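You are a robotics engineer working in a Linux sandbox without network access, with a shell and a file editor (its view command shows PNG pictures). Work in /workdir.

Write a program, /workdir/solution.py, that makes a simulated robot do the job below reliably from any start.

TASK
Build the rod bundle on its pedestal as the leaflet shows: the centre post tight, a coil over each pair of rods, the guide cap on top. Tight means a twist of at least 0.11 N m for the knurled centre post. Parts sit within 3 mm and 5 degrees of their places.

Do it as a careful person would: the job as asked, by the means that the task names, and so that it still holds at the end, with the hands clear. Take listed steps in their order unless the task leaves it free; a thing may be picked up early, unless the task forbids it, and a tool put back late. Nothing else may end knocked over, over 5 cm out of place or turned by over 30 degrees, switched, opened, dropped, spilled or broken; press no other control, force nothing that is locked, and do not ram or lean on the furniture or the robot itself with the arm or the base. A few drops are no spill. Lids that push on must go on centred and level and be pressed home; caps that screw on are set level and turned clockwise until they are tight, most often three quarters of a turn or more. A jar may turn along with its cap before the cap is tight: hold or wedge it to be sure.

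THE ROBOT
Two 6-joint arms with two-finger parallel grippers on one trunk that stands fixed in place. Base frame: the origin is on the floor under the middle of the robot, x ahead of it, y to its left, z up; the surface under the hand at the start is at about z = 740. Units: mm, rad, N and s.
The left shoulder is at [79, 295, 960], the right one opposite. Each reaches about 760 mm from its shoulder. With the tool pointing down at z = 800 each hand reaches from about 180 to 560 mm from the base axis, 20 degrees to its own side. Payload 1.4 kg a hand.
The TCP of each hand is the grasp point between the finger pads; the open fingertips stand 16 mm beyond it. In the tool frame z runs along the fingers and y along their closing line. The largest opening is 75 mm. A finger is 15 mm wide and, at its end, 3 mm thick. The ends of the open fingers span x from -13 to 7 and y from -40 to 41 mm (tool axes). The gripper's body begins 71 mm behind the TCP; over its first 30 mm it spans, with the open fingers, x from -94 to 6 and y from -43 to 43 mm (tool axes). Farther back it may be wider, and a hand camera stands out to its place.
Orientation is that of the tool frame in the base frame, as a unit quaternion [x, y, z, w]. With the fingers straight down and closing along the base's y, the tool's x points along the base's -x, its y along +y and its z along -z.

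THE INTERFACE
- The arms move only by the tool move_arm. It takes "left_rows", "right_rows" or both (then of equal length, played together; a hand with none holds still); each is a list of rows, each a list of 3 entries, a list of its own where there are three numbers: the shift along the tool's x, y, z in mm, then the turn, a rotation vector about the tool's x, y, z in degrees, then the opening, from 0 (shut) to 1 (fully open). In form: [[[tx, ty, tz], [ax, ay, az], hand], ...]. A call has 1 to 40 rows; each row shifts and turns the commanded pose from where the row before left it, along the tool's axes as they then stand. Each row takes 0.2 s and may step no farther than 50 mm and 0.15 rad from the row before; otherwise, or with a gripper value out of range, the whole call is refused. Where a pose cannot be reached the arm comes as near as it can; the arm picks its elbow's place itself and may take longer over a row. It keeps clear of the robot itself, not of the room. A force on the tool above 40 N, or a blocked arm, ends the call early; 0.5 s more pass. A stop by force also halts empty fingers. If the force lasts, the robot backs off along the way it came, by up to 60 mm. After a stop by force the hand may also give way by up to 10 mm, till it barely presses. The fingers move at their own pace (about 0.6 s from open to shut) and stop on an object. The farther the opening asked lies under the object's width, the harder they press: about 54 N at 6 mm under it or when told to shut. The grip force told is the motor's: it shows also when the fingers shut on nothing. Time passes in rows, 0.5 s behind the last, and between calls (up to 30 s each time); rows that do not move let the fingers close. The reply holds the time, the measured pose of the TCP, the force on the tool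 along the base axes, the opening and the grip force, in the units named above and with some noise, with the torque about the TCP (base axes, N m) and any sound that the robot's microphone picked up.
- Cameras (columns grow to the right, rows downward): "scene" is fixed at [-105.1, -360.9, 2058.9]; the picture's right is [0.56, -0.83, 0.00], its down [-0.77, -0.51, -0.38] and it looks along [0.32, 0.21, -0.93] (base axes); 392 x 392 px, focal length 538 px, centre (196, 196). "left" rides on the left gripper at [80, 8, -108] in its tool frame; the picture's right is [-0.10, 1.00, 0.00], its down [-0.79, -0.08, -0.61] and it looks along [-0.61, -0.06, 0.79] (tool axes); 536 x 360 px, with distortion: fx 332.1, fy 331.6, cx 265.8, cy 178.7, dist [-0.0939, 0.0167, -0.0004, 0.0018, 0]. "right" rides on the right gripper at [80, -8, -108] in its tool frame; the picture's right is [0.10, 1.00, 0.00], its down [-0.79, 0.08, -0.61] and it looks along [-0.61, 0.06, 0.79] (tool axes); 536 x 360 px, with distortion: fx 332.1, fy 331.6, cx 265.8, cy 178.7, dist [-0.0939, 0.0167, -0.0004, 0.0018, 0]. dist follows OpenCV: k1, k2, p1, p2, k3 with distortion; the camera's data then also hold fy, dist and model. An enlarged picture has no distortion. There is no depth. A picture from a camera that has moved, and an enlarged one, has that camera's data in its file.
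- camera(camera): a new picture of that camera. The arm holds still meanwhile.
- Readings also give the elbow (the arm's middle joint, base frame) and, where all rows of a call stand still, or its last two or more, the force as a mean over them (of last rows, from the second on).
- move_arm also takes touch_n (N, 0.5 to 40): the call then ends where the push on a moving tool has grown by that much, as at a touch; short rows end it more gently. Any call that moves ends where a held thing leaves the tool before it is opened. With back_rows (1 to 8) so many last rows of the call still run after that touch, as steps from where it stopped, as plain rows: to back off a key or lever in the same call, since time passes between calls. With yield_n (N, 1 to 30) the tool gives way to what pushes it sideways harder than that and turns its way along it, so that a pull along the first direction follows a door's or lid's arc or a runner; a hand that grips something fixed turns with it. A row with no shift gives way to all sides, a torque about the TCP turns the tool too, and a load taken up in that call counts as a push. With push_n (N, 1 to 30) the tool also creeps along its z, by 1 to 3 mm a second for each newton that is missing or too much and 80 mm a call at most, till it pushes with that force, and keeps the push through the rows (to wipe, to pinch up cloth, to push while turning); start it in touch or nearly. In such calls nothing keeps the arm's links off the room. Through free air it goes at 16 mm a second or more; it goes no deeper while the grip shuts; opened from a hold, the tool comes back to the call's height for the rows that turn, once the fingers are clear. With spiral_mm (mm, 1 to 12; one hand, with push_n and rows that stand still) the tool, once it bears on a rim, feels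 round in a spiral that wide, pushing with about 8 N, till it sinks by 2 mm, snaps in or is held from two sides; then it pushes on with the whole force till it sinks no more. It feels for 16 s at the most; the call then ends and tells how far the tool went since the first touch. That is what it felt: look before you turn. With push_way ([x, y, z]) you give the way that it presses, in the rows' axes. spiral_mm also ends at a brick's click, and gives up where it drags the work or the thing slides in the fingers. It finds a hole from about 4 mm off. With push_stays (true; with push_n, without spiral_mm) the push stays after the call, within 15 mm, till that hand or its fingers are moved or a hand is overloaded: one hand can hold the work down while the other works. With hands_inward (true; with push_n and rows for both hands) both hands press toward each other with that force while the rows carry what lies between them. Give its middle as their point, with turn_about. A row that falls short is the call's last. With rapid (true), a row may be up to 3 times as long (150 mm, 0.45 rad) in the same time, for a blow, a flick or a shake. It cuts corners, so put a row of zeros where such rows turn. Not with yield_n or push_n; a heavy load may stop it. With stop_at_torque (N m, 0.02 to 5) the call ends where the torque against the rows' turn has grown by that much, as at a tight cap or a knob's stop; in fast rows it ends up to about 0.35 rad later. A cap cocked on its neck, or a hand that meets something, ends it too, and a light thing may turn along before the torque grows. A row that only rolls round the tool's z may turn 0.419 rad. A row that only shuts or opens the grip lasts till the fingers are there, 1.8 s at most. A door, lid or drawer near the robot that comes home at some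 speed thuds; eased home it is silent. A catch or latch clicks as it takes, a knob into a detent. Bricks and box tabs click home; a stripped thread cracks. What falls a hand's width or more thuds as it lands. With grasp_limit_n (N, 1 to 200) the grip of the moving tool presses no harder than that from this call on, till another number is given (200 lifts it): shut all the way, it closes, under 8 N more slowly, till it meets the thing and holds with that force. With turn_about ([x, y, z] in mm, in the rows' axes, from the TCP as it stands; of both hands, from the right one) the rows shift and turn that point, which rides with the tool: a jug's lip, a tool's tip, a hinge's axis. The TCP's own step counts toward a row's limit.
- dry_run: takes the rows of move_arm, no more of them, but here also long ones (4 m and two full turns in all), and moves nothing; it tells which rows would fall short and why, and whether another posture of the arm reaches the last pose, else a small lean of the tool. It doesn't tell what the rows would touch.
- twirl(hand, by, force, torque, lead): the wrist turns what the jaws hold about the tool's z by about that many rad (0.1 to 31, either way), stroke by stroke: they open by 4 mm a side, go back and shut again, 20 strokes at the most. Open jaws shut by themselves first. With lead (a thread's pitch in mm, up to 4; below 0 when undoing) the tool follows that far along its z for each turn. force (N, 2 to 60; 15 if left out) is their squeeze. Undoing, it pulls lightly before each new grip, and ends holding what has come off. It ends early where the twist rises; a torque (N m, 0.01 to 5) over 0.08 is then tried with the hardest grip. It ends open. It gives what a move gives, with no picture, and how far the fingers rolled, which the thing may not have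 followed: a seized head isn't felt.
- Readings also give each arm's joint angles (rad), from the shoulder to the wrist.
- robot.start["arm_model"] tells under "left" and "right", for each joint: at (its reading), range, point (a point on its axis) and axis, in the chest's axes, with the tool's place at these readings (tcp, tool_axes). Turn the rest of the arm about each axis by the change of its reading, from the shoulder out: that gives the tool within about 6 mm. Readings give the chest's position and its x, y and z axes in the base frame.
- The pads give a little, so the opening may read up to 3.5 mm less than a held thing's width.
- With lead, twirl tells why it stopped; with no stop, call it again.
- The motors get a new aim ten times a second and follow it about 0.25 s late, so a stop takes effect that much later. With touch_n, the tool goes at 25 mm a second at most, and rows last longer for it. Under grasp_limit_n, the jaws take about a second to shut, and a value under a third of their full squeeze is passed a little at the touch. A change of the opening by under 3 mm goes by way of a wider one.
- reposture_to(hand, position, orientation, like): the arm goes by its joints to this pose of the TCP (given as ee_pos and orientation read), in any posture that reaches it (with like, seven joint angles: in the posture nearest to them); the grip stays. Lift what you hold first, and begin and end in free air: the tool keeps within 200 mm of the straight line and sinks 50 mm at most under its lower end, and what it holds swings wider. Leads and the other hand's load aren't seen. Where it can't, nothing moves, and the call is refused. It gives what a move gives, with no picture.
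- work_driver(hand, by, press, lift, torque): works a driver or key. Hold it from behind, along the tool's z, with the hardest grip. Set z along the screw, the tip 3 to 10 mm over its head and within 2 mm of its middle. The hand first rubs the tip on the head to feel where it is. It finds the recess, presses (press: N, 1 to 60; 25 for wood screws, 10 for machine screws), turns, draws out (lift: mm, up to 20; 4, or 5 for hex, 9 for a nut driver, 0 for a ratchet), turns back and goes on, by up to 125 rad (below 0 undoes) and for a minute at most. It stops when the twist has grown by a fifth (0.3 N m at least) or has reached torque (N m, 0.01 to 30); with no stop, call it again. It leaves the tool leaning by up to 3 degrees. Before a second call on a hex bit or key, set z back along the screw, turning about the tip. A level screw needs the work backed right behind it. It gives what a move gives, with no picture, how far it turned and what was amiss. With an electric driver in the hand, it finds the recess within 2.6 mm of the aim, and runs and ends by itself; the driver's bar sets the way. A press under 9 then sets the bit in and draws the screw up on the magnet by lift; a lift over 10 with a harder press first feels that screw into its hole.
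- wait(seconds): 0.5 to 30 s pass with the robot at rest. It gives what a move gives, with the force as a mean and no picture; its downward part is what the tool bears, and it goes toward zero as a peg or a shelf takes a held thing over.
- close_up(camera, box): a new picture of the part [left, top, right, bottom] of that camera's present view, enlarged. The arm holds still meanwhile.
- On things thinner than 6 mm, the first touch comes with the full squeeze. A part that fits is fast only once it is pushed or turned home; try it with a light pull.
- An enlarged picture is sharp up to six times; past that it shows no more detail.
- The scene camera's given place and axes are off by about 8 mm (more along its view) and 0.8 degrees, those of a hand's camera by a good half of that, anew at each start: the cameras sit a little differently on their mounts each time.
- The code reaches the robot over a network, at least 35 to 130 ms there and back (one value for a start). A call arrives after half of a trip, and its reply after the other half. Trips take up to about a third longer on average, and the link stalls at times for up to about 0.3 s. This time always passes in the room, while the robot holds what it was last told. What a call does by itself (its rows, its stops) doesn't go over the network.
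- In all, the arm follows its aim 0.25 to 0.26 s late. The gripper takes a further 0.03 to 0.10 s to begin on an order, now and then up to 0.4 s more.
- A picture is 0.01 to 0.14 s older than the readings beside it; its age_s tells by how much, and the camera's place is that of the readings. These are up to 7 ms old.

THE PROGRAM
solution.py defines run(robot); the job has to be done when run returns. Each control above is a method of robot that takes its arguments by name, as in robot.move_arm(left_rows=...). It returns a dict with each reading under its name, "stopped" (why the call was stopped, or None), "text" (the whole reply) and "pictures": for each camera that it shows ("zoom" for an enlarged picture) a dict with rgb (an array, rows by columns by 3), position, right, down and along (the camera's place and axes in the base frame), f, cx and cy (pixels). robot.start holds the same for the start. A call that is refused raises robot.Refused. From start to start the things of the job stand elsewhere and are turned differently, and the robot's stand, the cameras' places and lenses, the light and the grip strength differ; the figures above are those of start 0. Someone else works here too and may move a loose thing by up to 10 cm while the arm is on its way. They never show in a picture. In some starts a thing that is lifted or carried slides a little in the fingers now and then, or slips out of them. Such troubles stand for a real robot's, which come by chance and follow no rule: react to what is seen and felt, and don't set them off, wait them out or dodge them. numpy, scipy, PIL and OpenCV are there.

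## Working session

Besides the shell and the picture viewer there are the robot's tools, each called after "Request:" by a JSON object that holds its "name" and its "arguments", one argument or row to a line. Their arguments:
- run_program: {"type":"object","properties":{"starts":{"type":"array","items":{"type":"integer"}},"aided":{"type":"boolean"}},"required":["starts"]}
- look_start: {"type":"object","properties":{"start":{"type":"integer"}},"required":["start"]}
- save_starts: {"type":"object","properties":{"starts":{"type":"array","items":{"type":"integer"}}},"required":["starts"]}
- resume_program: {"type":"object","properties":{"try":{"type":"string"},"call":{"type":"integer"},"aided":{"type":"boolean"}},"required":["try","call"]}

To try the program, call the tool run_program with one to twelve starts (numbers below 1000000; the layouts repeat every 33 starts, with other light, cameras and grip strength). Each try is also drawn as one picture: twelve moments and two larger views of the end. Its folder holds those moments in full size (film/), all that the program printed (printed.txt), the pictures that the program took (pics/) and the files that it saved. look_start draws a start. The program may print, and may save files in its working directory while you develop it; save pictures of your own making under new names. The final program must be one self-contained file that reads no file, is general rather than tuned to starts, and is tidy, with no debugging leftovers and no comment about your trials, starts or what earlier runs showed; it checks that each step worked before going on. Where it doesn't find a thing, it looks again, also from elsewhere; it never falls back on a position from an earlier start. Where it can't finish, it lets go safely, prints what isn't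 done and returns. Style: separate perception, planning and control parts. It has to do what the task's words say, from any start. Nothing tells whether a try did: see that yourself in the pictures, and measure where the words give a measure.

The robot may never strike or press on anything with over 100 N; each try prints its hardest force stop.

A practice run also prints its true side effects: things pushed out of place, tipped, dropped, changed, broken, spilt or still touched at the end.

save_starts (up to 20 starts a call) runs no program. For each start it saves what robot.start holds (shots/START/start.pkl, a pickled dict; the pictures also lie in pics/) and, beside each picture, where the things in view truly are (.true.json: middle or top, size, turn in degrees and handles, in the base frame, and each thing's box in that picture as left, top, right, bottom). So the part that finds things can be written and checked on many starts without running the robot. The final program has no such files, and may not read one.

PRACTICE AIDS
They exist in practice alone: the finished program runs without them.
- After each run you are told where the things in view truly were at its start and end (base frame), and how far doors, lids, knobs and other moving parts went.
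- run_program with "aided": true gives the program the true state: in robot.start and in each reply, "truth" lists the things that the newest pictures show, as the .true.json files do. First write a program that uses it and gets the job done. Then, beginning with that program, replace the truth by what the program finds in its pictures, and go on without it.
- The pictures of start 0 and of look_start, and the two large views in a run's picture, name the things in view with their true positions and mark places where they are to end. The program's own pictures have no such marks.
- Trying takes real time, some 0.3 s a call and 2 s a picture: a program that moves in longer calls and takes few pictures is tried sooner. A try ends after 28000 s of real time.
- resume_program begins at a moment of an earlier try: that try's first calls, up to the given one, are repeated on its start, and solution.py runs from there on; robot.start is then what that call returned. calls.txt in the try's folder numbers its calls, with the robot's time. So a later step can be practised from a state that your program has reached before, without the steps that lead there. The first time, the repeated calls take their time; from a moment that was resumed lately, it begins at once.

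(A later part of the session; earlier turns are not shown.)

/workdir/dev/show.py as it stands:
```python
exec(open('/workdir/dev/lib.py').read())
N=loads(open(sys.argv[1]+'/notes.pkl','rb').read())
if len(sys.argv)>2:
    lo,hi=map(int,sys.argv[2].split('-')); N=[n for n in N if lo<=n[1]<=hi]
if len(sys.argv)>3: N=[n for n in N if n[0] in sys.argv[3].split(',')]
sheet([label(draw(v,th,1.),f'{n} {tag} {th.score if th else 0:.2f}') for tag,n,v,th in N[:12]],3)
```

Request:
{"name": "run_program", "arguments": {
  "starts": [29],
  "aided": true
}}

```text
start 29: the program ran to its end; ended at 427 s after 218 calls; force stops 0; side effects: rods rod is still touched; rods rod is still touched; picture: runs/019_start29/film.png
truly, at the start (base frame, mm): rod collar middle [266.0, -331.0, 776.0], turned -169.0 degrees; blue-tipped rod middle [386.0, 262.0, 810.0], turned -90.0 degrees; blue-tipped rod middle [386.0, 224.0, 810.0], turned -90.0 degrees; blue-tipped rod middle [386.0, 186.0, 810.0], turned -90.0 degrees; blue-tipped rod middle [386.0, 148.0, 810.0], turned -90.0 degrees; blue-tipped rod middle [430.0, 262.0, 810.0], turned -90.0 degrees; blue-tipped rod middle [430.0, 224.0, 810.0], turned -90.0 degrees; blue-tipped rod middle [430.0, 186.0, 810.0], turned -90.0 degrees; blue-tipped rod middle [430.0, 148.0, 810.0], turned -90.0 degrees; tied copper coil middle [623.0, 342.0, 757.0], turned -95.0 degrees; tied copper coil middle [479.0, 337.0, 757.0], turned 169.0 degrees; tied copper coil middle [481.0, 201.0, 762.0], turned 56.0 degrees; tied copper coil middle [213.0, 80.0, 757.0], turned -163.0 degrees; guide cap middle [412.0, -384.0, 762.0], turned 111.0 degrees; knurled centre post middle [229.0, -114.0, 772.0], turned -81.0 degrees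; setting pedestal middle [380.0, -10.0, 761.0], turned -90.0 degrees
truly, at the end (base frame, mm): rod collar middle [381.0, -10.0, 806.0], turned 90.0 degrees; blue-tipped rod middle [386.0, 262.0, 810.0], turned -90.0 degrees; blue-tipped rod middle [414.0, -6.0, 865.0], turned 109.0 degrees; blue-tipped rod middle [393.0, -38.0, 846.0], turned -123.0 degrees; blue-tipped rod middle [410.0, -22.0, 846.0], turned 102.0 degrees; blue-tipped rod middle [430.0, 262.0, 810.0], turned -90.0 degrees; blue-tipped rod middle [430.0, 224.0, 810.0], turned -90.0 degrees; blue-tipped rod middle [430.0, 186.0, 810.0], turned -90.0 degrees; blue-tipped rod middle [430.0, 148.0, 810.0], turned -90.0 degrees; tied copper coil middle [623.0, 342.0, 757.0], turned -95.0 degrees; tied copper coil middle [479.0, 337.0, 757.0], turned 169.0 degrees; tied copper coil middle [479.0, 199.0, 761.0], turned 53.0 degrees; tied copper coil middle [213.0, 80.0, 757.0], turned -163.0 degrees; guide cap middle [412.0, -384.0, 762.0], turned 111.0 degrees; knurled centre post middle [383.0, -10.0, 859.0], turned -126.0 degrees; setting pedestal middle [380.0, -10.0, 761.0], turned -90.0 degrees
[  1.5 -25.8  17.2] [ 1.2  1.7 11.3]
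[203 384s] place: rod [412.7  -1.8 786. ] 0 3.02
[206 386s] held: rod [420.5  17.3 862.2] tilt 18.2 sc 0.89/32 [ -1.7  -0.6   0.3  -0.4 -11.5  -1.4]
[206 386s] see: collar [386.3 -10.3 805.3] tilt 0.4 sc 0.98/159 [ 2.   0.8 -0.3 -0.5 -0.2  1.1]
[206 386s] place: rod [412.7  -1.8 786. ] 0 3.31
[209 389s] held: rod [405.9   2.9 874.8] tilt 2.7 sc 0.94/32 [-0.1  0.   0.3  0.  -0.1  0.3]
[209 389s] see: collar [386.1 -10.8 805.8] tilt 0.2 sc 1.00/141 [ 1.9  0.4  0.3 -0.2 -0.3  1. ]
[209 389s] off: [-10.4   6.1  28.5] [ 7.9 -3.5 -0.9]
[210 390s] off: [ 0.2  2.  27.1] [-0.2 -0.2 -1.2]
[211 392s] off: [ 4.8 -3.  17. ] [-3.6  1.   2.2]
   [212] move_arm {'push_n': 8, 'spiral_mm': 5, 'push_way': [-0.5281798172463006, 0.03649705111481486, 0.8483478330929995]} STOP: stopped in row 3 (left hand): it sank and bears again, or is held from two sides; the commanded pose is now the measured one | left joints allow a turn about the tool's z of: [3.84, -0.175] / the left tool went since the first touch: [11.2, 3.2, -5.3] / stopped in row 3 (left hand): it sank and bears again, or is held from two sides; the commanded pose is now the measured one
[212 404s] feel: stopped in row 3 (left hand): it sank and bears again, or is held from two sides; the commanded pose is now the measured one
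[212 404s] off: [ 20.7 -20.8  14.2] [ 0.1 -0.9  0.7]
[212 404s] place: rod [412.7  -1.8 786. ] 0 3.27
[215 407s] held: rod [412.5   2.5 882.3] tilt 2.9 sc 0.82/33 [ 0.2 -0.   0.   0.  -1.5  0.3]
[215 407s] see: collar [385.2 -10.9 805.2] tilt 0.4 sc 0.98/153 [ 1.   0.2 -0.3 -0.2  0.2  0.8]
[215 407s] off: [-0.7  6.8 36.9] [-4.6  1.6 -0.4]
[216 408s] off: [ 1.9  1.8 27.6] [-4.3  1.4  0.2]
[217 410s] off: [ 2.5 -2.9 18. ] [0.7 0.6 3.4]
[218 427s] feel: chest axes: [[1.0, 0.0, 0.0002], [0.0, 1.0, -0.0001], [-0.0002, 0.0001, 1.0]]
[218 427s] off: [  1.2 -24.6  15.4] [ 3.   1.8 10.2]
Traceback (most recent call last):
  File "solution.py", line 2026, in run
    for seat in job.rods: job.fit(seat); checkpoint(job)
                          ~~~~~~~^^^^^^
  File "solution.py", line 1868, in fit
    self.verify(self.deliver(seat), seat)
                ~~~~~~~~~~~~^^^^^^
  File "solution.py", line 1854, in deliver
    self.place(arm, goal)
    ~~~~~~~~~~^^^^^^^^^^^
  File "solution.py", line 1836, in place
    raise Setback(f"the {seat.shape.name} doesn't go in")
<run_path>.Setback: the rod doesn't go in
real 994 sim 426.8 calls 218 {'move_arm': 893, 'close_up': 66}
```

```bash
cd /workdir; cut -c1-230 runs/019_start29/printed.txt | head -150; python dev/show.py runs/019_start29 185-220 held,confirm
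```

```text
checkpoint 53
[53 81s] stock: pedestal [384.1 -10.9 756. ] tilt 0.0 sc 0.89/0
[53 81s] stock: leaflet [625.8  -1.8 873.4] tilt 0.0 sc 0.00/0
[53 81s] stock: rack [415.3 205.8 755.6] tilt 0.0 sc 0.97/93
[53 81s] stock: collar [ 269.8 -332.4  777.4] tilt 17.6 sc 0.93/272
[53 81s] stock: post [ 234.1 -116.6  774.3] tilt 1.3 sc 0.98/108
[53 81s] stock: cap [ 414.9 -385.2  764.1] tilt 6.7 sc 0.89/232
[53 81s] stock: coil [483.3 336.7 759.9] tilt 1.3 sc 0.95/104
[53 81s] stock: coil [627.4 342.1 759.8] tilt 1.5 sc 0.87/97
[53 81s] stock: coil [218.8  78.2 758.2] tilt 2.0 sc 0.97/110
[53 81s] stock: coil [491.4 211.4 754.6] tilt 84.5 sc 0.94/104
[56 89s] inspect: collar [ 270.1 -334.1  775.3] tilt 18.0 sc 0.89/234
[56 89s] grasp: right cost 2.5 w 24/48 pitch -20 h 13 collar [ 270.1 -334.1  775.3] tilt 18.0 sc 0.89/272
[58 94s] see: collar [ 270.9 -333.2  775.1] tilt 18.2 sc 0.88/213 [-0.9 -0.7 -0.4 -0.7  0.3 -0.2]
[63 99s] closed: 0.98 23.20 [-0.8  0.3 -0.5  0.1 -0.4  0.2]
[66 102s] held: collar [ 267.  -330.8  820.8] tilt 18.1 sc 0.90/170 [-0.5  0.1  0.2 -0.  -0.1  0.3]
[66 102s] place: collar [384.1 -10.9 806. ] 0 0.78
[68 109s] held: collar [385.4 -10.1 840.3] tilt 0.6 sc 0.82/155 [-0. -0.  0. -0.  0.  0.]
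[68 109s] see: pedestal [383.1  -9.8 756.1] tilt 0.4 sc 1.00/78 [-0.9  1.   0.1  0.3  0.2  0.1]
[68 109s] off: [ 2.5 -0.  34.7] [-4.4 -1.1 -3.8]
[69 111s] off: [ 2.4  0.8 21.4] [ 0.1 -0.3 -3.1]
[70 113s] off: [0.6 0.8 0.2] [-2.7 -1.1 -0.8]
[71 114s] off: [0.8 1.  0.2] [-2.1 -2.4 -0.1]
[75 118s] see: pedestal [382.9 -10.  756. ] tilt 0.1 sc 0.98/108 [-1.1  0.9 -0.   0.1  0.1 -0. ]
[75 118s] see: collar [384.2 -10.7 805.8] tilt 0.4 sc 0.90/197 [ 0.1  0.2  0.3  0.1 -0.4 -0. ]
[75 118s] confirm: collar [384.1 -10.9 805.5] tilt 0.0 sc 0.90/196 [-0.  0.  0. -0. -0.  0.]
checkpoint 75
[77 124s] inspect: post [ 233.2 -113.5  771. ] tilt 0.3 sc 0.80/87
[77 124s] grasp: right cost 2.9 w 22/46 pitch 10 h 17 post [ 233.2 -113.5  771. ] tilt 0.3 sc 0.80/108
[79 132s] see: post [ 233.1 -111.9  769.8] tilt 1.3 sc 0.81/89 [ 0.1  0.8 -1.2 -1.5 -0.5  0. ]
[83 137s] closed: 0.67 21.20 [ 2.6  1.3 -0.2  0.1  0.4  0.3]
[86 139s] held: post [ 229.1 -116.   813.5] tilt 0.1 sc 0.90/62 [ 0.4  0.1 -0.2 -0.2 -1.8  0.1]
[86 139s] place: post [384.1 -10.9 831. ] 0 1.42
[88 145s] held: post [386.6  -8.8 896.7] tilt 0.7 sc 0.90/62 [ 0.1  0.  -0.1 -0.   0.  -0. ]
[88 145s] see: collar [384.6 -10.  804.9] tilt 0.5 sc 0.90/234 [ 0.5  0.9 -0.6  0.3 -0.4 -0.1]
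[88 145s] off: [ 2.3  1.7 34.3] [-0.1  1.1  0.8]
[89 146s] off: [ 1.1 -0.1 17.5] [1.2 0.5 1.3]
[90 148s] off: [0.4 0.4 0.2] [2.7 0.  4.6]
[91 149s] off: [0.3 0.4 0.1] [ 2.2 -0.5  3.9]
[95 152s] see: pedestal [384.  -10.5 755.7] tilt 0.1 sc 0.96/81 [-0.1  0.4 -0.3 -0.1  0.   0.1]
[95 152s] see: collar [383.9 -10.9 805.6] tilt 0.5 sc 0.89/206 [-0.2  0.   0.1  0.3 -0.4 -0.2]
[95 152s] confirm: post [384.3 -11.  863. ] tilt 0.1 sc 0.94/103 [ 0.3 -0.   0.   0.1 -0.  -0. ]
[95 152s] stroke: right 34
[99 168s] turn: 0.62 False 21.50 [-2. -9.  3.]
[105 183s] turn: 1.24 False 21.50 [-12.   6.   7.]
[110 199s] turn: 1.87 False 21.30 [-2. -3.  4.]
[115 213s] turn: 2.49 False 21.30 [ 1. -6.  1.]
[120 228s] turn: 3.11 False 20.90 [-10.  16.   8.]
[125 243s] turn: 3.73 False 21.30 [-8. 13.  5.]
   [131] move_arm {'rapid': True, 'stop_at_torque': 0.08} STOP: stopped in row 7 (right hand): the torque grew by the amount asked; the commanded pose is now the measured one | right joints allow a turn about the tool's z of: [2.6
[131 254s] turn: 3.95 True 21.20 [ 0. -9. -7.]
[143 268s] tighten: [ 0.  9. 20. 23. 21. 20. 31.]
[147 271s] see: pedestal [383.3  -9.6 756.2] tilt 0.2 sc 0.98/85 [-0.8  1.3  0.2 -0.1 -0.2  0.1]
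[147 271s] confirm: collar [384.2 -11.1 805.5] tilt 0.2 sc 0.97/225 [ 0.1 -0.2  0.   0.1  0.2 -0.9]
[148 271s] see: pedestal [383.3  -9.6 755.8] tilt 0.2 sc 0.97/85 [-0.8  1.4 -0.2 -0.1 -0.1  0.1]
[148 271s] see: collar [384.3 -11.2 805.8] tilt 0.5 sc 0.99/230 [ 0.1 -0.1  0.3  0.2  0.2 -0. ]
[148 271s] confirm: post [384.3 -11.2 858. ] tilt 0.1 sc 0.79/84 [ 0.1  0.  -0.  -0.1 -0.1  0. ]
checkpoint 148
[151 281s] inspect: rack [413.5 204.3 756.5] tilt 0.1 sc 1.00/68
[151 281s] grasp: left cost 4.1 w 7/31 pitch -20 h 100 rod [391.3 147.4 809.6] tilt 0.0 sc 0.00/0
[153 285s] see: rod [390.9 147.  809.7] tilt 0.3 sc 0.81/61 [-0.2 -0.3  0.1  0.1 -0.3 -0. ]
[157 290s] closed: 0.60 6.40 [ 0.6 -0.6  1.3  0.2  0.3 -0. ]
[160 292s] held: rod [389.6 149.2 851.5] tilt 0.6 sc 0.87/41 [ 0.4 -0.4  0.2  0.1 -0.4  0.4]
[160 292s] place: rod [412.3 -21.3 785.9] 0 2.68
[162 302s] held: rod [414.3 -22.4 887.8] tilt 0.2 sc 0.88/43 [-0.2  0.   0.   0.   0.   0.1]
[162 302s] see: collar [384.3 -12.4 806. ] tilt 0.2 sc 0.97/169 [ 0.1 -1.3  0.4 -0.3 -0.3  0. ]
[162 302s] off: [ 1.5  0.4 41.2] [ 5.  -1.7  1.1]
[163 303s] off: [-0.8  2.8 29.2] [ 8.  -3.5  0.2]
[164 305s] off: [ 0.4  1.2 10.6] [0.4 0.9 0.7]
[165 306s] off: [ 0.4  1.4 -1. ] [1.5 0.9 2.7]
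[169 309s] see: pedestal [385.7 -11.4 755.7] tilt 0.3 sc 0.96/111 [ 1.6 -0.4 -0.3 -0.3 -0.2  0.1]
[169 309s] see: collar [384.1 -11.1 806.6] tilt 0.4 sc 0.96/163 [-0.1 -0.1  1.1 -0.   0.2 -0. ]
[169 309s] confirm: rod [411.9 -21.5 845.9] tilt 0.4 sc 0.63/46 [-0.1 -0.  -0.   0.1 -0.5  0. ]
checkpoint 169
[169 309s] grasp: left cost 4.2 w 7/31 pitch -30 h 100 rod [391.4 185.4 809.5] tilt 0.0 sc 0.00/0
[171 318s] see: rod [391.1 185.2 809.3] tilt 1.8 sc 0.84/62 [ 1.   1.3 -0.2  1.3 -1.3 -0. ]
[176 324s] closed: 1.09 6.90 [-1.2  0.3  0.4 -0.1  0.3  0.2]
[179 326s] held: rod [391.9 183.9 854. ] tilt 1.7 sc 0.79/30 [ 0.9 -0.3  0.2 -0.2 -0.9 -0.8]
[179 326s] place: rod [393.4 -39.6 786. ] 0 2.32
[181 333s] held: rod [397.4 -38.9 890.4] tilt 0.6 sc 0.88/35 [-0.1 -0.  -0.  -0.2  0.2 -0.6]
[181 333s] see: collar [386.8 -10.2 806.1] tilt 0.1 sc 1.00/128 [ 2.5  1.   0.6 -0.  -0.2  0.2]
[181 333s] off: [ 1.9 -0.4 43.9] [ 1.  -3.4  0.7]
[182 334s] off: [ 0.5 -0.5 33. ] [ 1.3 -2.3  0.8]
[183 336s] off: [0.6 0.3 7.5] [0.9 0.1 0.7]
[184 337s] off: [-0.1  0.1 -1.4] [-0.9  1.2  3. ]
[188 340s] see: pedestal [384.3 -11.8 756.8] tilt 0.1 sc 0.97/101 [ 0.2 -0.9  0.8 -0.1 -0.  -0.2]
[188 340s] see: collar [384.  -11.2 805.9] tilt 0.3 sc 1.00/121 [-0.2 -0.1  0.4  0.1  0.   0. ]
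[188 340s] confirm: rod [392.8 -39.3 845.9] tilt 0.6 sc 0.64/36 [ 0.1  0.1 -0.  -0.3 -0.8 -0. ]
checkpoint 188
[188 340s] grasp: left cost 4.2 w 7/31 pitch -20 h 100 rod [391.5 223.3 809.5] tilt 0.0 sc 0.00/0
[190 345s] see: rod [391.8 223.6 809.3] tilt 0.8 sc 0.76/57 [ 0.9  0.9 -0.2  0.5 -0.6 -0. ]
[195 350s] closed: 0.61 6.80 [ 1.1  0.1  0.4  0.5  0.2 -0.2]
[198 353s] held: rod [392.4 226.  857.7] tilt 1.3 sc 0.68/38 [ 0.8 -0.3  0.1 -0.4  0.4 -0.7]
[198 353s] place: rod [412.7  -1.8 786. ] 0 2.65
[200 364s] held: rod [413.   -0.7 885.3] tilt 0.6 sc 0.70/40 [-0.3  0.  -0.1  0.3  0.2  0.7]
[200 364s] see: collar [386.1 -10.8 805.1] tilt 0.2 sc 0.93/153 [ 1.8  0.3 -0.4  0.   0.   0.1]
[200 364s] off: [-1.   1.1 39.7] [-3.3  1.2 -1.1]
[201 365s] off: [ 1.9 -0.9 32. ] [ 1.  -0.1  1.3]
[202 367s] off: [-1.3 -6.8 18.5] [2.8 0.2 5.7]
[203 384s] feel: chest axes: [[1.0, 0.0, 0.0002], [0.0, 1.0, 0.0], [-0.0002, 0.0, 1.0]]
[203 384s] off: [  1.5 -25.8  17.2] [ 1.2  1.7 11.3]
[203 384s] place: rod [412.7  -1.8 786. ] 0 3.02
[206 386s] held: rod [420.5  17.3 862.2] tilt 18.2 sc 0.89/32 [ -1.7  -0.6   0.3  -0.4 -11.5  -1.4]
[206 386s] see: collar [386.3 -10.3 805.3] tilt 0.4 sc 0.98/159 [ 2.   0.8 -0.3 -0.5 -0.2  1.1]
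[206 386s] place: rod [412.7  -1.8 786. ] 0 3.31
[209 389s] held: rod [405.9   2.9 874.8] tilt 2.7 sc 0.94/32 [-0.1  0.   0.3  0.  -0.1  0.3]
[209 389s] see: collar [386.1 -10.8 805.8] tilt 0.2 sc 1.00/141 [ 1.9  0.4  0.3 -0.2 -0.3  1. ]
[209 389s] off: [-10.4   6.1  28.5] [ 7.9 -3.5 -0.9]
[210 390s] off: [ 0.2  2.  27.1] [-0.2 -0.2 -1.2]
[211 392s] off: [ 4.8 -3.  17. ] [-3.6  1.   2.2]
   [212] move_arm {'push_n': 8, 'spiral_mm': 5, 'push_way': [-0.5281798172463006, 0.03649705111481486, 0.8483478330929995]} STOP: stopped in row 3 (left hand): it sank and bears again, or is held from two sides; the commanded pose
[212 404s] feel: stopped in row 3 (left hand): it sank and bears again, or is held from two sides; the commanded pose is now the measured one
[212 404s] off: [ 20.7 -20.8  14.2] [ 0.1 -0.9  0.7]
[212 404s] place: rod [412.7  -1.8 786. ] 0 3.27
[215 407s] held: rod [412.5   2.5 882.3] tilt 2.9 sc 0.82/33 [ 0.2 -0.   0.   0.  -1.5  0.3]
[215 407s] see: collar [385.2 -10.9 805.2] tilt 0.4 sc 0.98/153 [ 1.   0.2 -0.3 -0.2  0.2  0.8]
[215 407s] off: [-0.7  6.8 36.9] [-4.6  1.6 -0.4]
[216 408s] off: [ 1.9  1.8 27.6] [-4.3  1.4  0.2]
[217 410s] off: [ 2.5 -2.9 18. ] [0.7 0.6 3.4]
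[218 427s] feel: chest axes: [[1.0, 0.0, 0.0002], [0.0, 1.0, -0.0001], [-0.0002, 0.0001, 1.0]]
[218 427s] off: [  1.2 -24.6  15.4] [ 3.   1.8 10.2]
Traceback (most recent call last):
  File "solution.py", line 2026, in run
    for seat in job.rods: job.fit(seat); checkpoint(job)
                          ~~~~~~~^^^^^^
  File "solution.py", line 1868, in fit
    self.verify(self.deliver(seat), seat)
                ~~~~~~~~~~~~^^^^^^
  File "solution.py", line 1854, in deliver
    self.place(arm, goal)
    ~~~~~~~~~~^^^^^^^^^^^
  File "solution.py", line 1836, in place
    raise Setback(f"the {seat.shape.name} doesn't go in")
<run_path>.Setback: the rod doesn't go in
real 994 sim 426.8 calls 218 {'move_arm': 893, 'close_up': 66}
```

View /workdir/v/a.png

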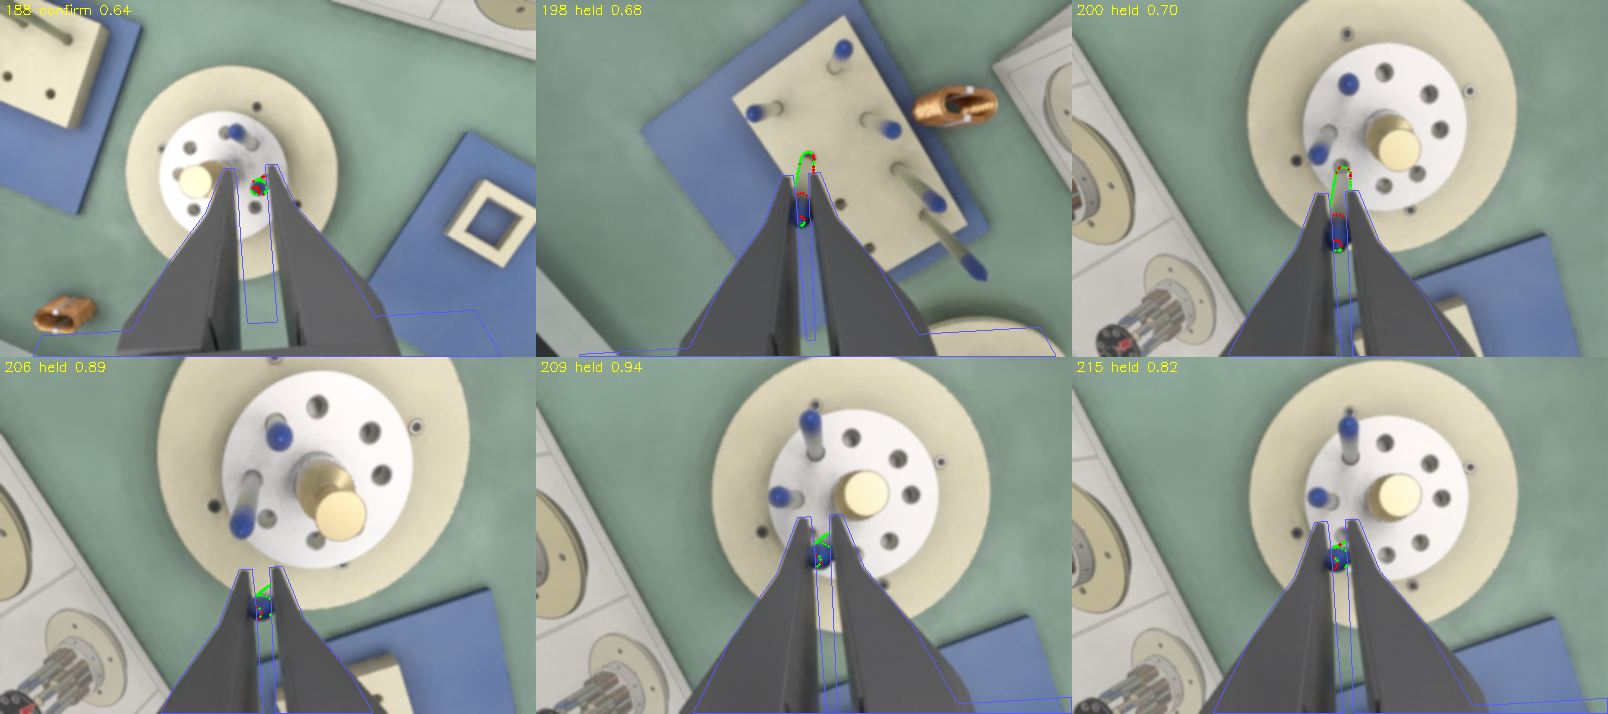

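```bash
cd /workdir; cat dev/k4.py; python dev/k4.py runs/019_start29 left 0 160-165;  python dev/k4.py runs/019_start29 left 0 180-184; python dev/k4.py runs/019_start29 left 0 199-202; cat runs/019_start29/calls.txt | sed -n 196,206p | cut -c1-200
```

```text
exec(open('dev/lib.py').read())
start,log=pickle.load(open(sys.argv[1]+'/log.pkl','rb')); side=sys.argv[2]; n0=int(sys.argv[3]); lo,hi=map(int,sys.argv[4].split('-'))
k=Kinematics(side)
def Q(r):
    q=np.delete(r[side+'_joint angles'],2); return k.ideal_joints(pose(k.ideal_tool(q)[:3,:3],r[side+'_ee_pos']))
pq=Q(start); cmd=k.ideal_tool(pq); pc=pq
for i,(name,kw,r) in enumerate(log):
    if name!='move_arm' or side+'_rows' not in kw: continue
    for row in kw[side+'_rows']: cmd=cmd@twist(np.r_[row[0],np.array(row[1])*DEG])
    q=Q(r)
    if r['stopped']: cmd=k.ideal_tool(q)
    c=k.ideal_joints(cmd)
    if lo<=n0+i+1<=hi: print(n0+i+1,len(kw[side+'_rows']),'dc',np.clip((c-pc)/DEG,-9,9).round(1),'dq',np.clip((q-pq)/DEG,-9,9).round(1),'e',((c-q)/DEG).round(1),'dC',(cmd[:3,3]-k.ideal_tool(pc)[:3,3]).round(1),'dX',(k.ideal_tool(q)[:3,3]-k.ideal_tool(pq)[:3,3]).round(1))
    pc,pq=c,q
161 36 dc [-9.   9.  -9.   3.5 -9.   9. ] dq [-9.   9.  -9.   5.1 -9.   9. ] e [ 1.  -2.3  1.9 -1.2  0.5  0.9] dC [  19.3 -173.3   37.2] dX [  25.9 -171.    38.2]
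163 3 dc [ 0.2 -0.8  4.1 -4.   0.1  0.8] dq [ 0.4 -0.9  4.  -3.6  0.4  0.7] e [ 0.8 -2.2  2.  -1.6  0.2  0.9] dC [ -2.   -0.2 -12.3] dX [ -3.9  -0.3 -11.4]
164 6 dc [ 0.1  2.2  3.2 -4.7 -0.8  0.1] dq [ 0.1  0.1  4.4 -5.3  0.   0.8] e [ 0.8 -0.1  0.8 -1.  -0.6  0.3] dC [ -0.5  -3.1 -28.7] dX [  0.1  -1.1 -19.1]
165 2 dc [ 0.   0.7  1.7 -2.4  0.   0. ] dq [-0.   0.7  1.6 -2.2 -0.  -0. ] e [ 0.9 -0.1  1.  -1.2 -0.6  0.3] dC [ -0.   -0.1 -12. ] dX [  0.1   0.1 -11.6]
180 21 dc [ 9.   9.  -9.   9.  -0.8 -9. ] dq [ 9.   9.  -9.   9.  -0.7 -9. ] e [ 0.7 -1.6  1.2 -0.5  0.8  0. ] dC [   2.7 -218.5   37. ] dX [   4.8 -220.2   39.2]
182 3 dc [ 0.1  0.5  2.9 -2.9 -0.9 -0.7] dq [ 0.1  0.   2.1 -2.5 -0.1 -0.7] e [ 0.7 -1.1  2.  -0.9  0.1 -0. ] dC [ -2.6  -1.3 -18.3] dX [-0.4 -1.9 -9.8]
183 7 dc [-0.1  1.8  3.8 -4.7 -0.2 -0.2] dq [ 0.   0.4  5.2 -5.9 -0.  -0.6] e [ 0.7  0.2  0.6  0.2 -0.1  0.4] dC [ -0.3   0.5 -30.3] dX [ -0.3   0.4 -25.9]
184 2 dc [ 0.1  0.7  1.6 -2.3 -0.   0.1] dq [ 0.1  0.9  0.4 -0.9  0.   0. ] e [ 0.6 -0.1  1.8 -1.1 -0.1  0.4] dC [ -0.7  -0.4 -12. ] dX [-0.5 -1.  -8.9]
199 34 dc [-1.4  9.  -9.   8.6 -9.   9. ] dq [-1.4  9.  -9.   9.  -9.   9. ] e [ 0.5 -0.2  0.3 -0.8 -0.6  0.8] dC [  20.3 -229.4   26.4] dX [  22.4 -225.2   31.1]
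201 3 dc [-0.2  0.8  1.7 -1.9 -0.4  1.1] dq [-0.   1.2 -0.1 -1.1 -0.3  1.2] e [ 0.4 -0.6  2.1 -1.6 -0.8  0.6] dC [  0.6   0.  -12.6] dX [ 4.2 -2.6 -7.4]
202 7 dc [-0.1  0.9  4.3 -5.  -0.3 -0. ] dq [-0.2 -0.1  4.1 -4.6 -2.   0.3] e [ 0.5  0.5  2.3 -2.   1.   0.3] dC [ -1.8   0.8 -24.9] dX [ -2.1  -2.4 -13.1]
196 351.3 s move_arm
197 353.0 s move_arm
198 353.1 s close_up
199 363.9 s move_arm
200 364.0 s close_up
201 365.3 s move_arm
202 367.3 s move_arm
203 384.1 s move_arm
204 385.3 s move_arm
205 386.3 s move_arm
206 386.4 s close_up
```

```bash
cd /workdir; head -c 1500 dev/e5.py; echo ------; head -c 1800 dev/e6.py; echo ------; head -c 1800 dev/m4.py; echo -----; for r in 012 014; do tail -n 45 runs/${r}_start29/solution.py | sed -n '/^def run/,$p'; head -30 runs/${r}_start29/printed.txt | cut -c1-200; done
```

```text
def run(robot):
    R=Arm(robot,'right');L=Arm(robot,'left')
    jgo(L,T_(down(),[300,400,1000]),1)
    k=Kin('right')
    for T in [T_(down(25,25),[430,-10,900]),T_(down(0,0),[280,-300,900])]:
        jgo(R,T); q0=k.ik(T)
        seq=list(np.arange(0,3.01,.25))+list(np.arange(2.75,-2.01,-.25))+[0,0,2,2,-1,-1,1,-.5,.5,0,0]
        for s in seq:
            qc=q0+np.radians(s)*np.array([1,1,-1,1,1,1])
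            R.go(k.fk(qc)); log('s',dict(r=R.r,qc=qc,q0=q0,s=s))
        for i in range(3):
            R.r=robot.wait(seconds=2); log('s',dict(r=R.r,qc=qc,q0=q0,s=9))
    dump()
------
def run(robot):
    R=Arm(robot,'right');L=Arm(robot,'left')
    jgo(L,T_(down(),[300,400,1000]),1)
    k=Kin('right'); rng=np.random.default_rng(0)
    def play(qs):
        pts=[R.cmd]+[k.fk(q) for q in qs]
        rows=sum([R.rows(a,b,1) for a,b in zip(pts,pts[1:])],[])
        R.r=robot.move_arm(right_rows=rows); R.cmd=pts[-1]
    for T in [T_(down(25,25),[430,-10,900]),T_(down(0,0),[280,-300,900])]:
        jgo(R,T); q0=k.ik(T)
        up=T.copy();up[2,3]+=20; d=k.ik(up)-q0; sg=np.where(d>=0,1,-1)
        for mode in ['vert','j2','j2slow','j3fast','dither','dither2']:
            for i in range(8):
                Tt=T.copy(); Tt[:2,3]+=rng.uniform(-3,3,2); qc=k.ik(Tt)
                w=np.radians([.6,1.3,1.2,.9,.8,.7])
                if mode=='vert': qs=[qc+d*f for f in (1,1,.75,.5,.25,0)]
                if mode=='j2': qs=[qc+sg*w*2*f for f in (1,1,.66,.33,0)]
                if mode=='j2slow': qs=[qc+sg*w*2*f for f in (1,1,*np.linspace(.9,0,10))]
                if mode=='j3fast': qs=[qc+sg*w*3*f for f in (1,1,0)]
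                if mode=='dither': qs=[qc+sg*w*f for f in (1.6,1.6,-1.4,-1.4,1.2,1.2,-1,-1,.8,.8,-.6,-.6,.4,.4,0)]
                if mode=='dither2': qs=[qc+sg*w*f for f in (2,-1.8,1.6,-1.4,1.2,-1,.8,-.6,.4,0)]
                play(qs); log(mode,dict(r=R.r,qc=qc,T=Tt,d=d))
    dump()
------
def run(robot):
    t0=time.time(); robot,job=begin(robot)
    try:
        arm=job.arms[1]; k=arm.kinematics; arm.FRICTION=arm.BACKLASH=np.zeros(6); rng=np.random.default_rng(1); out=[]
        def rec(tag): out.append((tag,robot.t,arm.wanted.copy(),arm.motors.copy()))
        q0=k.joints(shift((400,-170,930))@hand_down(20*DEG,10*DEG))
        arm.follow(joint_line(k,arm.wanted,q0,30)); rec('go')
        for i in range(3): arm.read(robot.wait(seconds=.5)); rec('wait')
        # slow ramps, all joints
        for sgn in (1,-1,1):
            for i in range(12):
                arm.send(arm.rows([arm.wanted+sgn*np.array([1,1,-1,-1,1,1])*.25*DEG],rest=0)); rec('ramp')
            for i in range(2): arm.read(robot.wait(seconds=1)); rec('wait')
        # single joints
        for j in (1,2,3):
          for sgn in (1,-1):
            for i in range(8):
                arm.send(arm.rows([arm.wanted+sgn*np.eye(6)[j]*.3*DEG],rest=0)); rec(f'j{j}')
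        # vertical approaches with different pace
        T=k.tool(q0)
        for step in (10,5,2.5,10,5,2.5,10,5):
            arm.straight(rise(25.)@T); arm.straight(shift(rng.normal(size=3)*(3,3,0))@rise(20.)@T,10.); arm.straight(T,float(step)); rec(f'down{step}'); arm.read(robot.wait(seconds=1)); rec('wait')
        for tag,t,w,m in out: print(tag,round(t,1),'q',(m-q0)/DEG,'e',(w-m)/DEG,k.ideal_tool(m)[:3,3]-k.ideal_tool(w)[:3,3])
    except Exception: traceback.print_exc(file=sys.stdout)
    finish(robot,t0)
-----
def run(robot):
    t0=time.time(); robot,job=begin(robot,'/workdir/runs/011_start29/job_64.pkl')
    try:
        arm=job.arms[1]; k=arm.kinematics
        out=[]; cmd=arm.wanted+arm.lead
        def go(q):
            arm.follow(joint_line(k,arm.wanted,q,30,0.12)); out.append((arm.wanted+arm.lead,arm.motors,arm.force,arm.moment)); print((arm.joints-q)/DEG,arm.force,arm.moment)
        arm.straight(rise(80.)@arm.tool)
        for x,y,yaw,pitch in((330,-300,0,0),(480,-300,0,20),(400,-300,0,45),(380,-300,60,30),(380,-300,-60,30),(300,-300,0,-20),(380,-300,90,0),(380,-300,-90,15),(330,-300,0,0)):
            go(k.joints(shift((x,y,900))@hand_down(yaw*DEG,pitch*DEG)))
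        print('press')
        for x,y,yaw,pitch in((330,-480,0,-20),(500,-480,60,-20)):
            T=shift((x,y,740+33+25))@turn('z',yaw*DEG); H=arm.held.pose
            # level collar with the hand's yaw
            G=inverse(H); a=np.arctan2(*(-G[:2,0])[::-1]); T=T@turn('z',-a)@G
            q=k.joints(T); print('margin',k.margin(q))
            if k.margin(q)<0.05: T=shift((-70,0,0))@T; q=k.joints(T); print(k.margin(q))
            go(k.joints(rise(60.)@T))
            for dz in(0,-10,-20,-26,-32,-38,-44,-50,-38,-26,0,60):
                go(k.joints(rise(float(dz))@T)); print('    ',dz,arm.load.pose[:3,3])
        pickle.dump(out,open('out.pkl','wb'))
    except Exception: traceback.print_exc(file=sys.stdout)
    finish(robot,t0)
[-0.25  0.32  0.44 -1.02  0.11  0.57] [-4.   0.6 -5. ] [0.   0.11 0.01]
[-0.3   0.41  0.38  1.19 -0.1   0.43] [-3.6 -0.2 -4.3] [-0.03  0.05  0.01]
[-0.46  0.46  1.34  4.04 -0.14  0.44] [ 4.4  0.4 -4.8] [-0.02  0.17  0.03]
[-0.18  0.73  0.23  1.04  1.55  0.23] [-2.7  1.9 -5.4] [-0.14  0.05  0.  ]
[ 0.01  1.06 -0.23  0.99 -1.14  0.64] [-2.8 -2.3 -4.2] [0.13 0.06 0.01]
[-0.28  0.19 -0.19 -2.54 -0.18  0.37] [-3.   0.1 -5. ] [-0.01 -0.03  0.  ]
[-0.19  1.25 -0.05 -0.05 -0.57  0.31] [ 2.3  0.5 -5.3] [-0.03 -0.03 -0.03]
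[-0.39  0.69  0.09  0.48 -0.17  0.38] [ 4.4  1.3 -5.6] [0.05 0.02 0.03]
[-0.27  0.78  0.31 -0.9   0.11  0.3 ] [ 2.8 -0.2 -3.8] [-0.04  0.05 -0.04]
press
margin 0.3243868443145095
[-0.64  1.16 -1.27 -1.81 -0.7   0.23] [-5.7  2.8 -4.2] [ 0.   -0.09 -0.01]
[-0.69  0.65 -0.01 -2.21 -0.7   0.17] [-1.  -1.2 -2.7] [-0.01  0.07  0.02]
     0 [ 334.89 -484.22  789.78]
[-0.8   0.31  0.03 -1.73 -0.7   0.05] [-0.8  0.  -0.7] [-0.05 -0.14 -0.03]
     -10 [ 333.46 -484.28  782.47]
[-0.8  -0.82 -0.33 -0.25 -0.64 -0.  ] [ 1.1 -0.5  2.3] [-0.05 -0.11 -0.01]
     -20 [ 333.2  -484.41  782.07]
[-0.8  -1.47 -0.57  0.64 -0.52 -0.01] [1.7 0.1 4.3] [-0.05 -0.13  0.01]
     -26 [ 333.12 -484.79  781.78]
[-0.8  -1.97 -0.89  1.65 -0.24 -0.01] [0.8 0.6 7.1] [-0.05 -0.28  0.02]
     -32 [ 332.49 -485.46  781.2 ]
[-0.8  -2.49 -1.15  2.68  0.14  0.04] [ 0.1  0.9 10.2] [-0.05 -0.26 -0.03]
     -38 [ 331.55 -486.27  780.7 ]
[-0.63 -3.16 -1.26  3.44  0.39  0.1 ] [ 0.4  0.5 12.5] [ 0.1  -0.21 -0.05]
     -44 [ 331.9  -486.19  780.1 ]
[-0.61 -3.35 -2.08  4.87  0.55  0.12] [-0.1  2.7 14.4] [-0.04 -0.19 -0.02]
     -50 [ 332.11 -486.76  779.49]
[-0.61 -2.2  -1.44  3.07  0.55  0.12] [6.3 0.1 7.1] [ 0.02  0.02 -0.04]
     -38 [ 331.13 -486.23  780.75]
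def run(robot):
    t0=time.time(); robot,job=begin(robot)
    try:
        arm=job.arms[1]; k=arm.kinematics; arm.FRICTION=arm.BACKLASH=np.zeros(6); rng=np.random.default_rng(1); out=[]
        def rec(tag): out.append((tag,robot.t,arm.wanted.copy(),arm.motors.copy()))
        q0=k.joints(shift((400,-170,930))@hand_down(20*DEG,10*DEG))
        arm.follow(joint_line(k,arm.wanted,q0,30)); rec('go')
        for i in range(3): arm.read(robot.wait(seconds=.5)); rec('wait')
        # slow ramps, all joints
        for sgn in (1,-1,1):
            for i in range(12):
                arm.send(arm.rows([arm.wanted+sgn*np.array([1,1,-1,-1,1,1])*.25*DEG],rest=0)); rec('ramp')
            for i in range(2): arm.read(robot.wait(seconds=1)); rec('wait')
        # single joints
        for j in (1,2,3):
          for sgn in (1,-1):
            for i in range(8):
                arm.send(arm.rows([arm.wanted+sgn*np.eye(6)[j]*.3*DEG],rest=0)); rec(f'j{j}')
        # vertical approaches with different pace
        T=k.tool(q0)
        for step in (10,5,2.5,10,5,2.5,10,5):
            arm.straight(rise(25.)@T); arm.straight(shift(rng.normal(size=3)*(3,3,0))@rise(20.)@T,10.); arm.straight(T,float(step)); rec(f'down{step}'); arm.read(robot.wait(seconds=1)); rec('wait')
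        for tag,t,w,m in out: print(tag,round(t,1),'q',(m-q0)/DEG,'e',(w-m)/DEG,k.ideal_tool(m)[:3,3]-k.ideal_tool(w)[:3,3])
    except Exception: traceback.print_exc(file=sys.stdout)
    finish(robot,t0)
go 2.2 q [-0.38 -0.1  -1.05  0.46  0.03 -0.08] e [ 0.38  0.1   1.05 -0.46 -0.03  0.08] [ 3.8 -1.3  5.2]
wait 3.2 q [-0.38 -0.1  -1.03  0.44  0.03 -0.08] e [ 0.38  0.1   1.03 -0.44 -0.03  0.08] [ 3.8 -1.3  5.1]
wait 4.3 q [-0.38 -0.1  -1.03  0.44  0.03 -0.08] e [ 0.38  0.1   1.03 -0.44 -0.03  0.08] [ 3.8 -1.3  5.1]
wait 5.4 q [-0.37 -0.12 -0.98  0.41  0.03 -0.07] e [ 0.37  0.12  0.98 -0.41 -0.03  0.07] [ 3.7 -1.3  5. ]
ramp 6.2 q [-0.12  0.3  -1.1   0.51  0.14 -0.1 ] e [ 0.37 -0.05  0.85 -0.76  0.11  0.35] [ 1.58 -1.86  3.42]
ramp 7.0 q [-0.06  0.38 -0.94  0.15  0.15  0.07] e [ 0.56  0.12  0.44 -0.65  0.35  0.43] [ 0.47 -2.93  2.65]
ramp 7.8 q [ 0.41  0.53 -0.89 -0.56  0.54  0.31] e [ 0.34  0.22  0.14 -0.19  0.21  0.44] [ 0.67 -1.82  1.97]
ramp 8.6 q [ 0.55  0.57 -0.91 -0.59  0.42  0.4 ] e [ 0.45  0.43 -0.09 -0.41  0.58  0.6 ] [-1.22 -2.33  2.18]
ramp 9.4 q [ 0.86  1.11 -1.43 -0.89  0.66  1.  ] e [ 0.39  0.14  0.18 -0.36  0.59  0.25] [-0.2  -1.15  1.6 ]
ramp 10.2 q [ 1.14  1.13 -1.43 -1.03  0.84  1.16] e [ 0.36  0.37 -0.07 -0.47  0.66  0.34] [-1.77 -1.48  1.92]
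ramp 10.9 q [ 1.51  1.53 -1.84 -1.47  1.52  1.24] e [ 0.24  0.22  0.09 -0.28  0.23  0.51] [-0.13 -1.44  1.73]
ramp 11.7 q [ 1.52  1.7  -2.05 -1.43  1.46  1.31] e [ 0.48  0.3   0.05 -0.57  0.54  0.69] [-1.07 -2.8   2.04]
ramp 12.5 q [ 1.95  1.74 -2.11 -1.87  1.9   1.97] e [ 0.3   0.51 -0.14 -0.38  0.35  0.28] [-1.41 -1.89  2.55]
ramp 13.3 q [ 2.06  2.25 -2.68 -1.93  1.93  2.07] e [ 0.44  0.25  0.18 -0.57  0.57  0.43] [-0.73 -2.09  2.26]
ramp 14.1 q [ 2.33  2.3  -2.77 -2.46  2.15  2.12] e [ 0.42  0.45  0.02 -0.29  0.6   0.63] [-0.24 -1.8   2.87]
ramp 14.9 q [ 2.66  2.45 -2.72 -2.65  2.42  2.68] e [ 0.34  0.55 -0.28 -0.35  0.58  0.32] [-1.94 -1.83  2.17]
wait 16.5 q [ 2.66  2.48 -2.76 -2.64  2.42  2.68] e [ 0.34  0.52 -0.24 -0.36  0.58  0.32] [-1.84 -1.73  2.17]
wait 18.1 q [ 2.66  2.47 -2.78 -2.62  2.42  2.68] e [ 0.34  0.53 -0.22 -0.38  0.58  0.32] [-1.84 -1.73  2.27]
ramp 18.9 q [ 2.63  2.49 -2.83 -2.65  2.44  2.76] e [ 0.12  0.26  0.08 -0.1   0.31 -0.01] [0.06 0.1  1.97]
ramp 19.6 q [ 2.51  2.54 -2.88 -2.47  2.33  2.64] e [-0.01 -0.04  0.38 -0.03  0.17 -0.14] [1.27 1.31 1.46]
ramp 20.5 q [ 2.38  2.6  -2.54 -2.35  2.31  2.4 ] e [-0.13 -0.35  0.29  0.1  -0.06 -0.15] [ 1.19  1.41 -0.85]
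ramp 21.3 q [ 2.16  2.5  -2.36 -1.86  2.05  2.41] e [-0.16 -0.5   0.36 -0.14 -0.05 -0.41] [ 0.33  1.5  -1.56]
ramp 22.1 q [ 2.12  2.47 -2.35 -1.85  2.04  2.37] e [-0.37 -0.72  0.6   0.1  -0.29 -0.62] [ 1.87  3.06 -1.87]
ramp 22.9 q [ 1.78  2.4  -2.27 -1.62  1.63  1.68] e [-0.28 -0.9   0.77  0.12 -0.13 -0.18] [ 2.83  2.92 -2.18]
ramp 23.7 q [ 1.4   1.83 -1.72 -1.43  1.46  1.53] e [-0.15 -0.58  0.47  0.18 -0.21 -0.28] [ 2.3   1.55 -1.5 ]
ramp 24.5 q [ 1.34  1.54 -1.31 -1.43  1.47  1.47] e [-0.34 -0.54  0.31  0.43 -0.47 -0.47] [ 2.38  2.27 -1.92]
ramp 25.3 q [ 0.79  1.66 -1.44 -0.79  0.82  0.81] e [-0.04 -0.91  0.69  0.04 -0.07 -0.06] [ 2.77  1.18 -2.53]
ramp 26.1 q [ 0.69  1.02 -0.57 -0.97  0.83  0.71] e [-0.19 -0.52  0.07  0.47 -0.33 -0.21] [ 1.77  1.17 -2.85]
ramp 26.9 q [ 0.39  0.93 -0.72 -0.27  0.65  0.47] e [-0.14 -0.68  0.47  0.02 -0.4  -0.22] [ 1.88  0.64 -2.08]
ramp 27.6 q [ 0.26  0.51 -0.16 -0.13  0.44  0.51] e [-0.26 -0.51  0.16  0.13 -0.44 -0.51] [ 0.7  1.1 -2.4]
```

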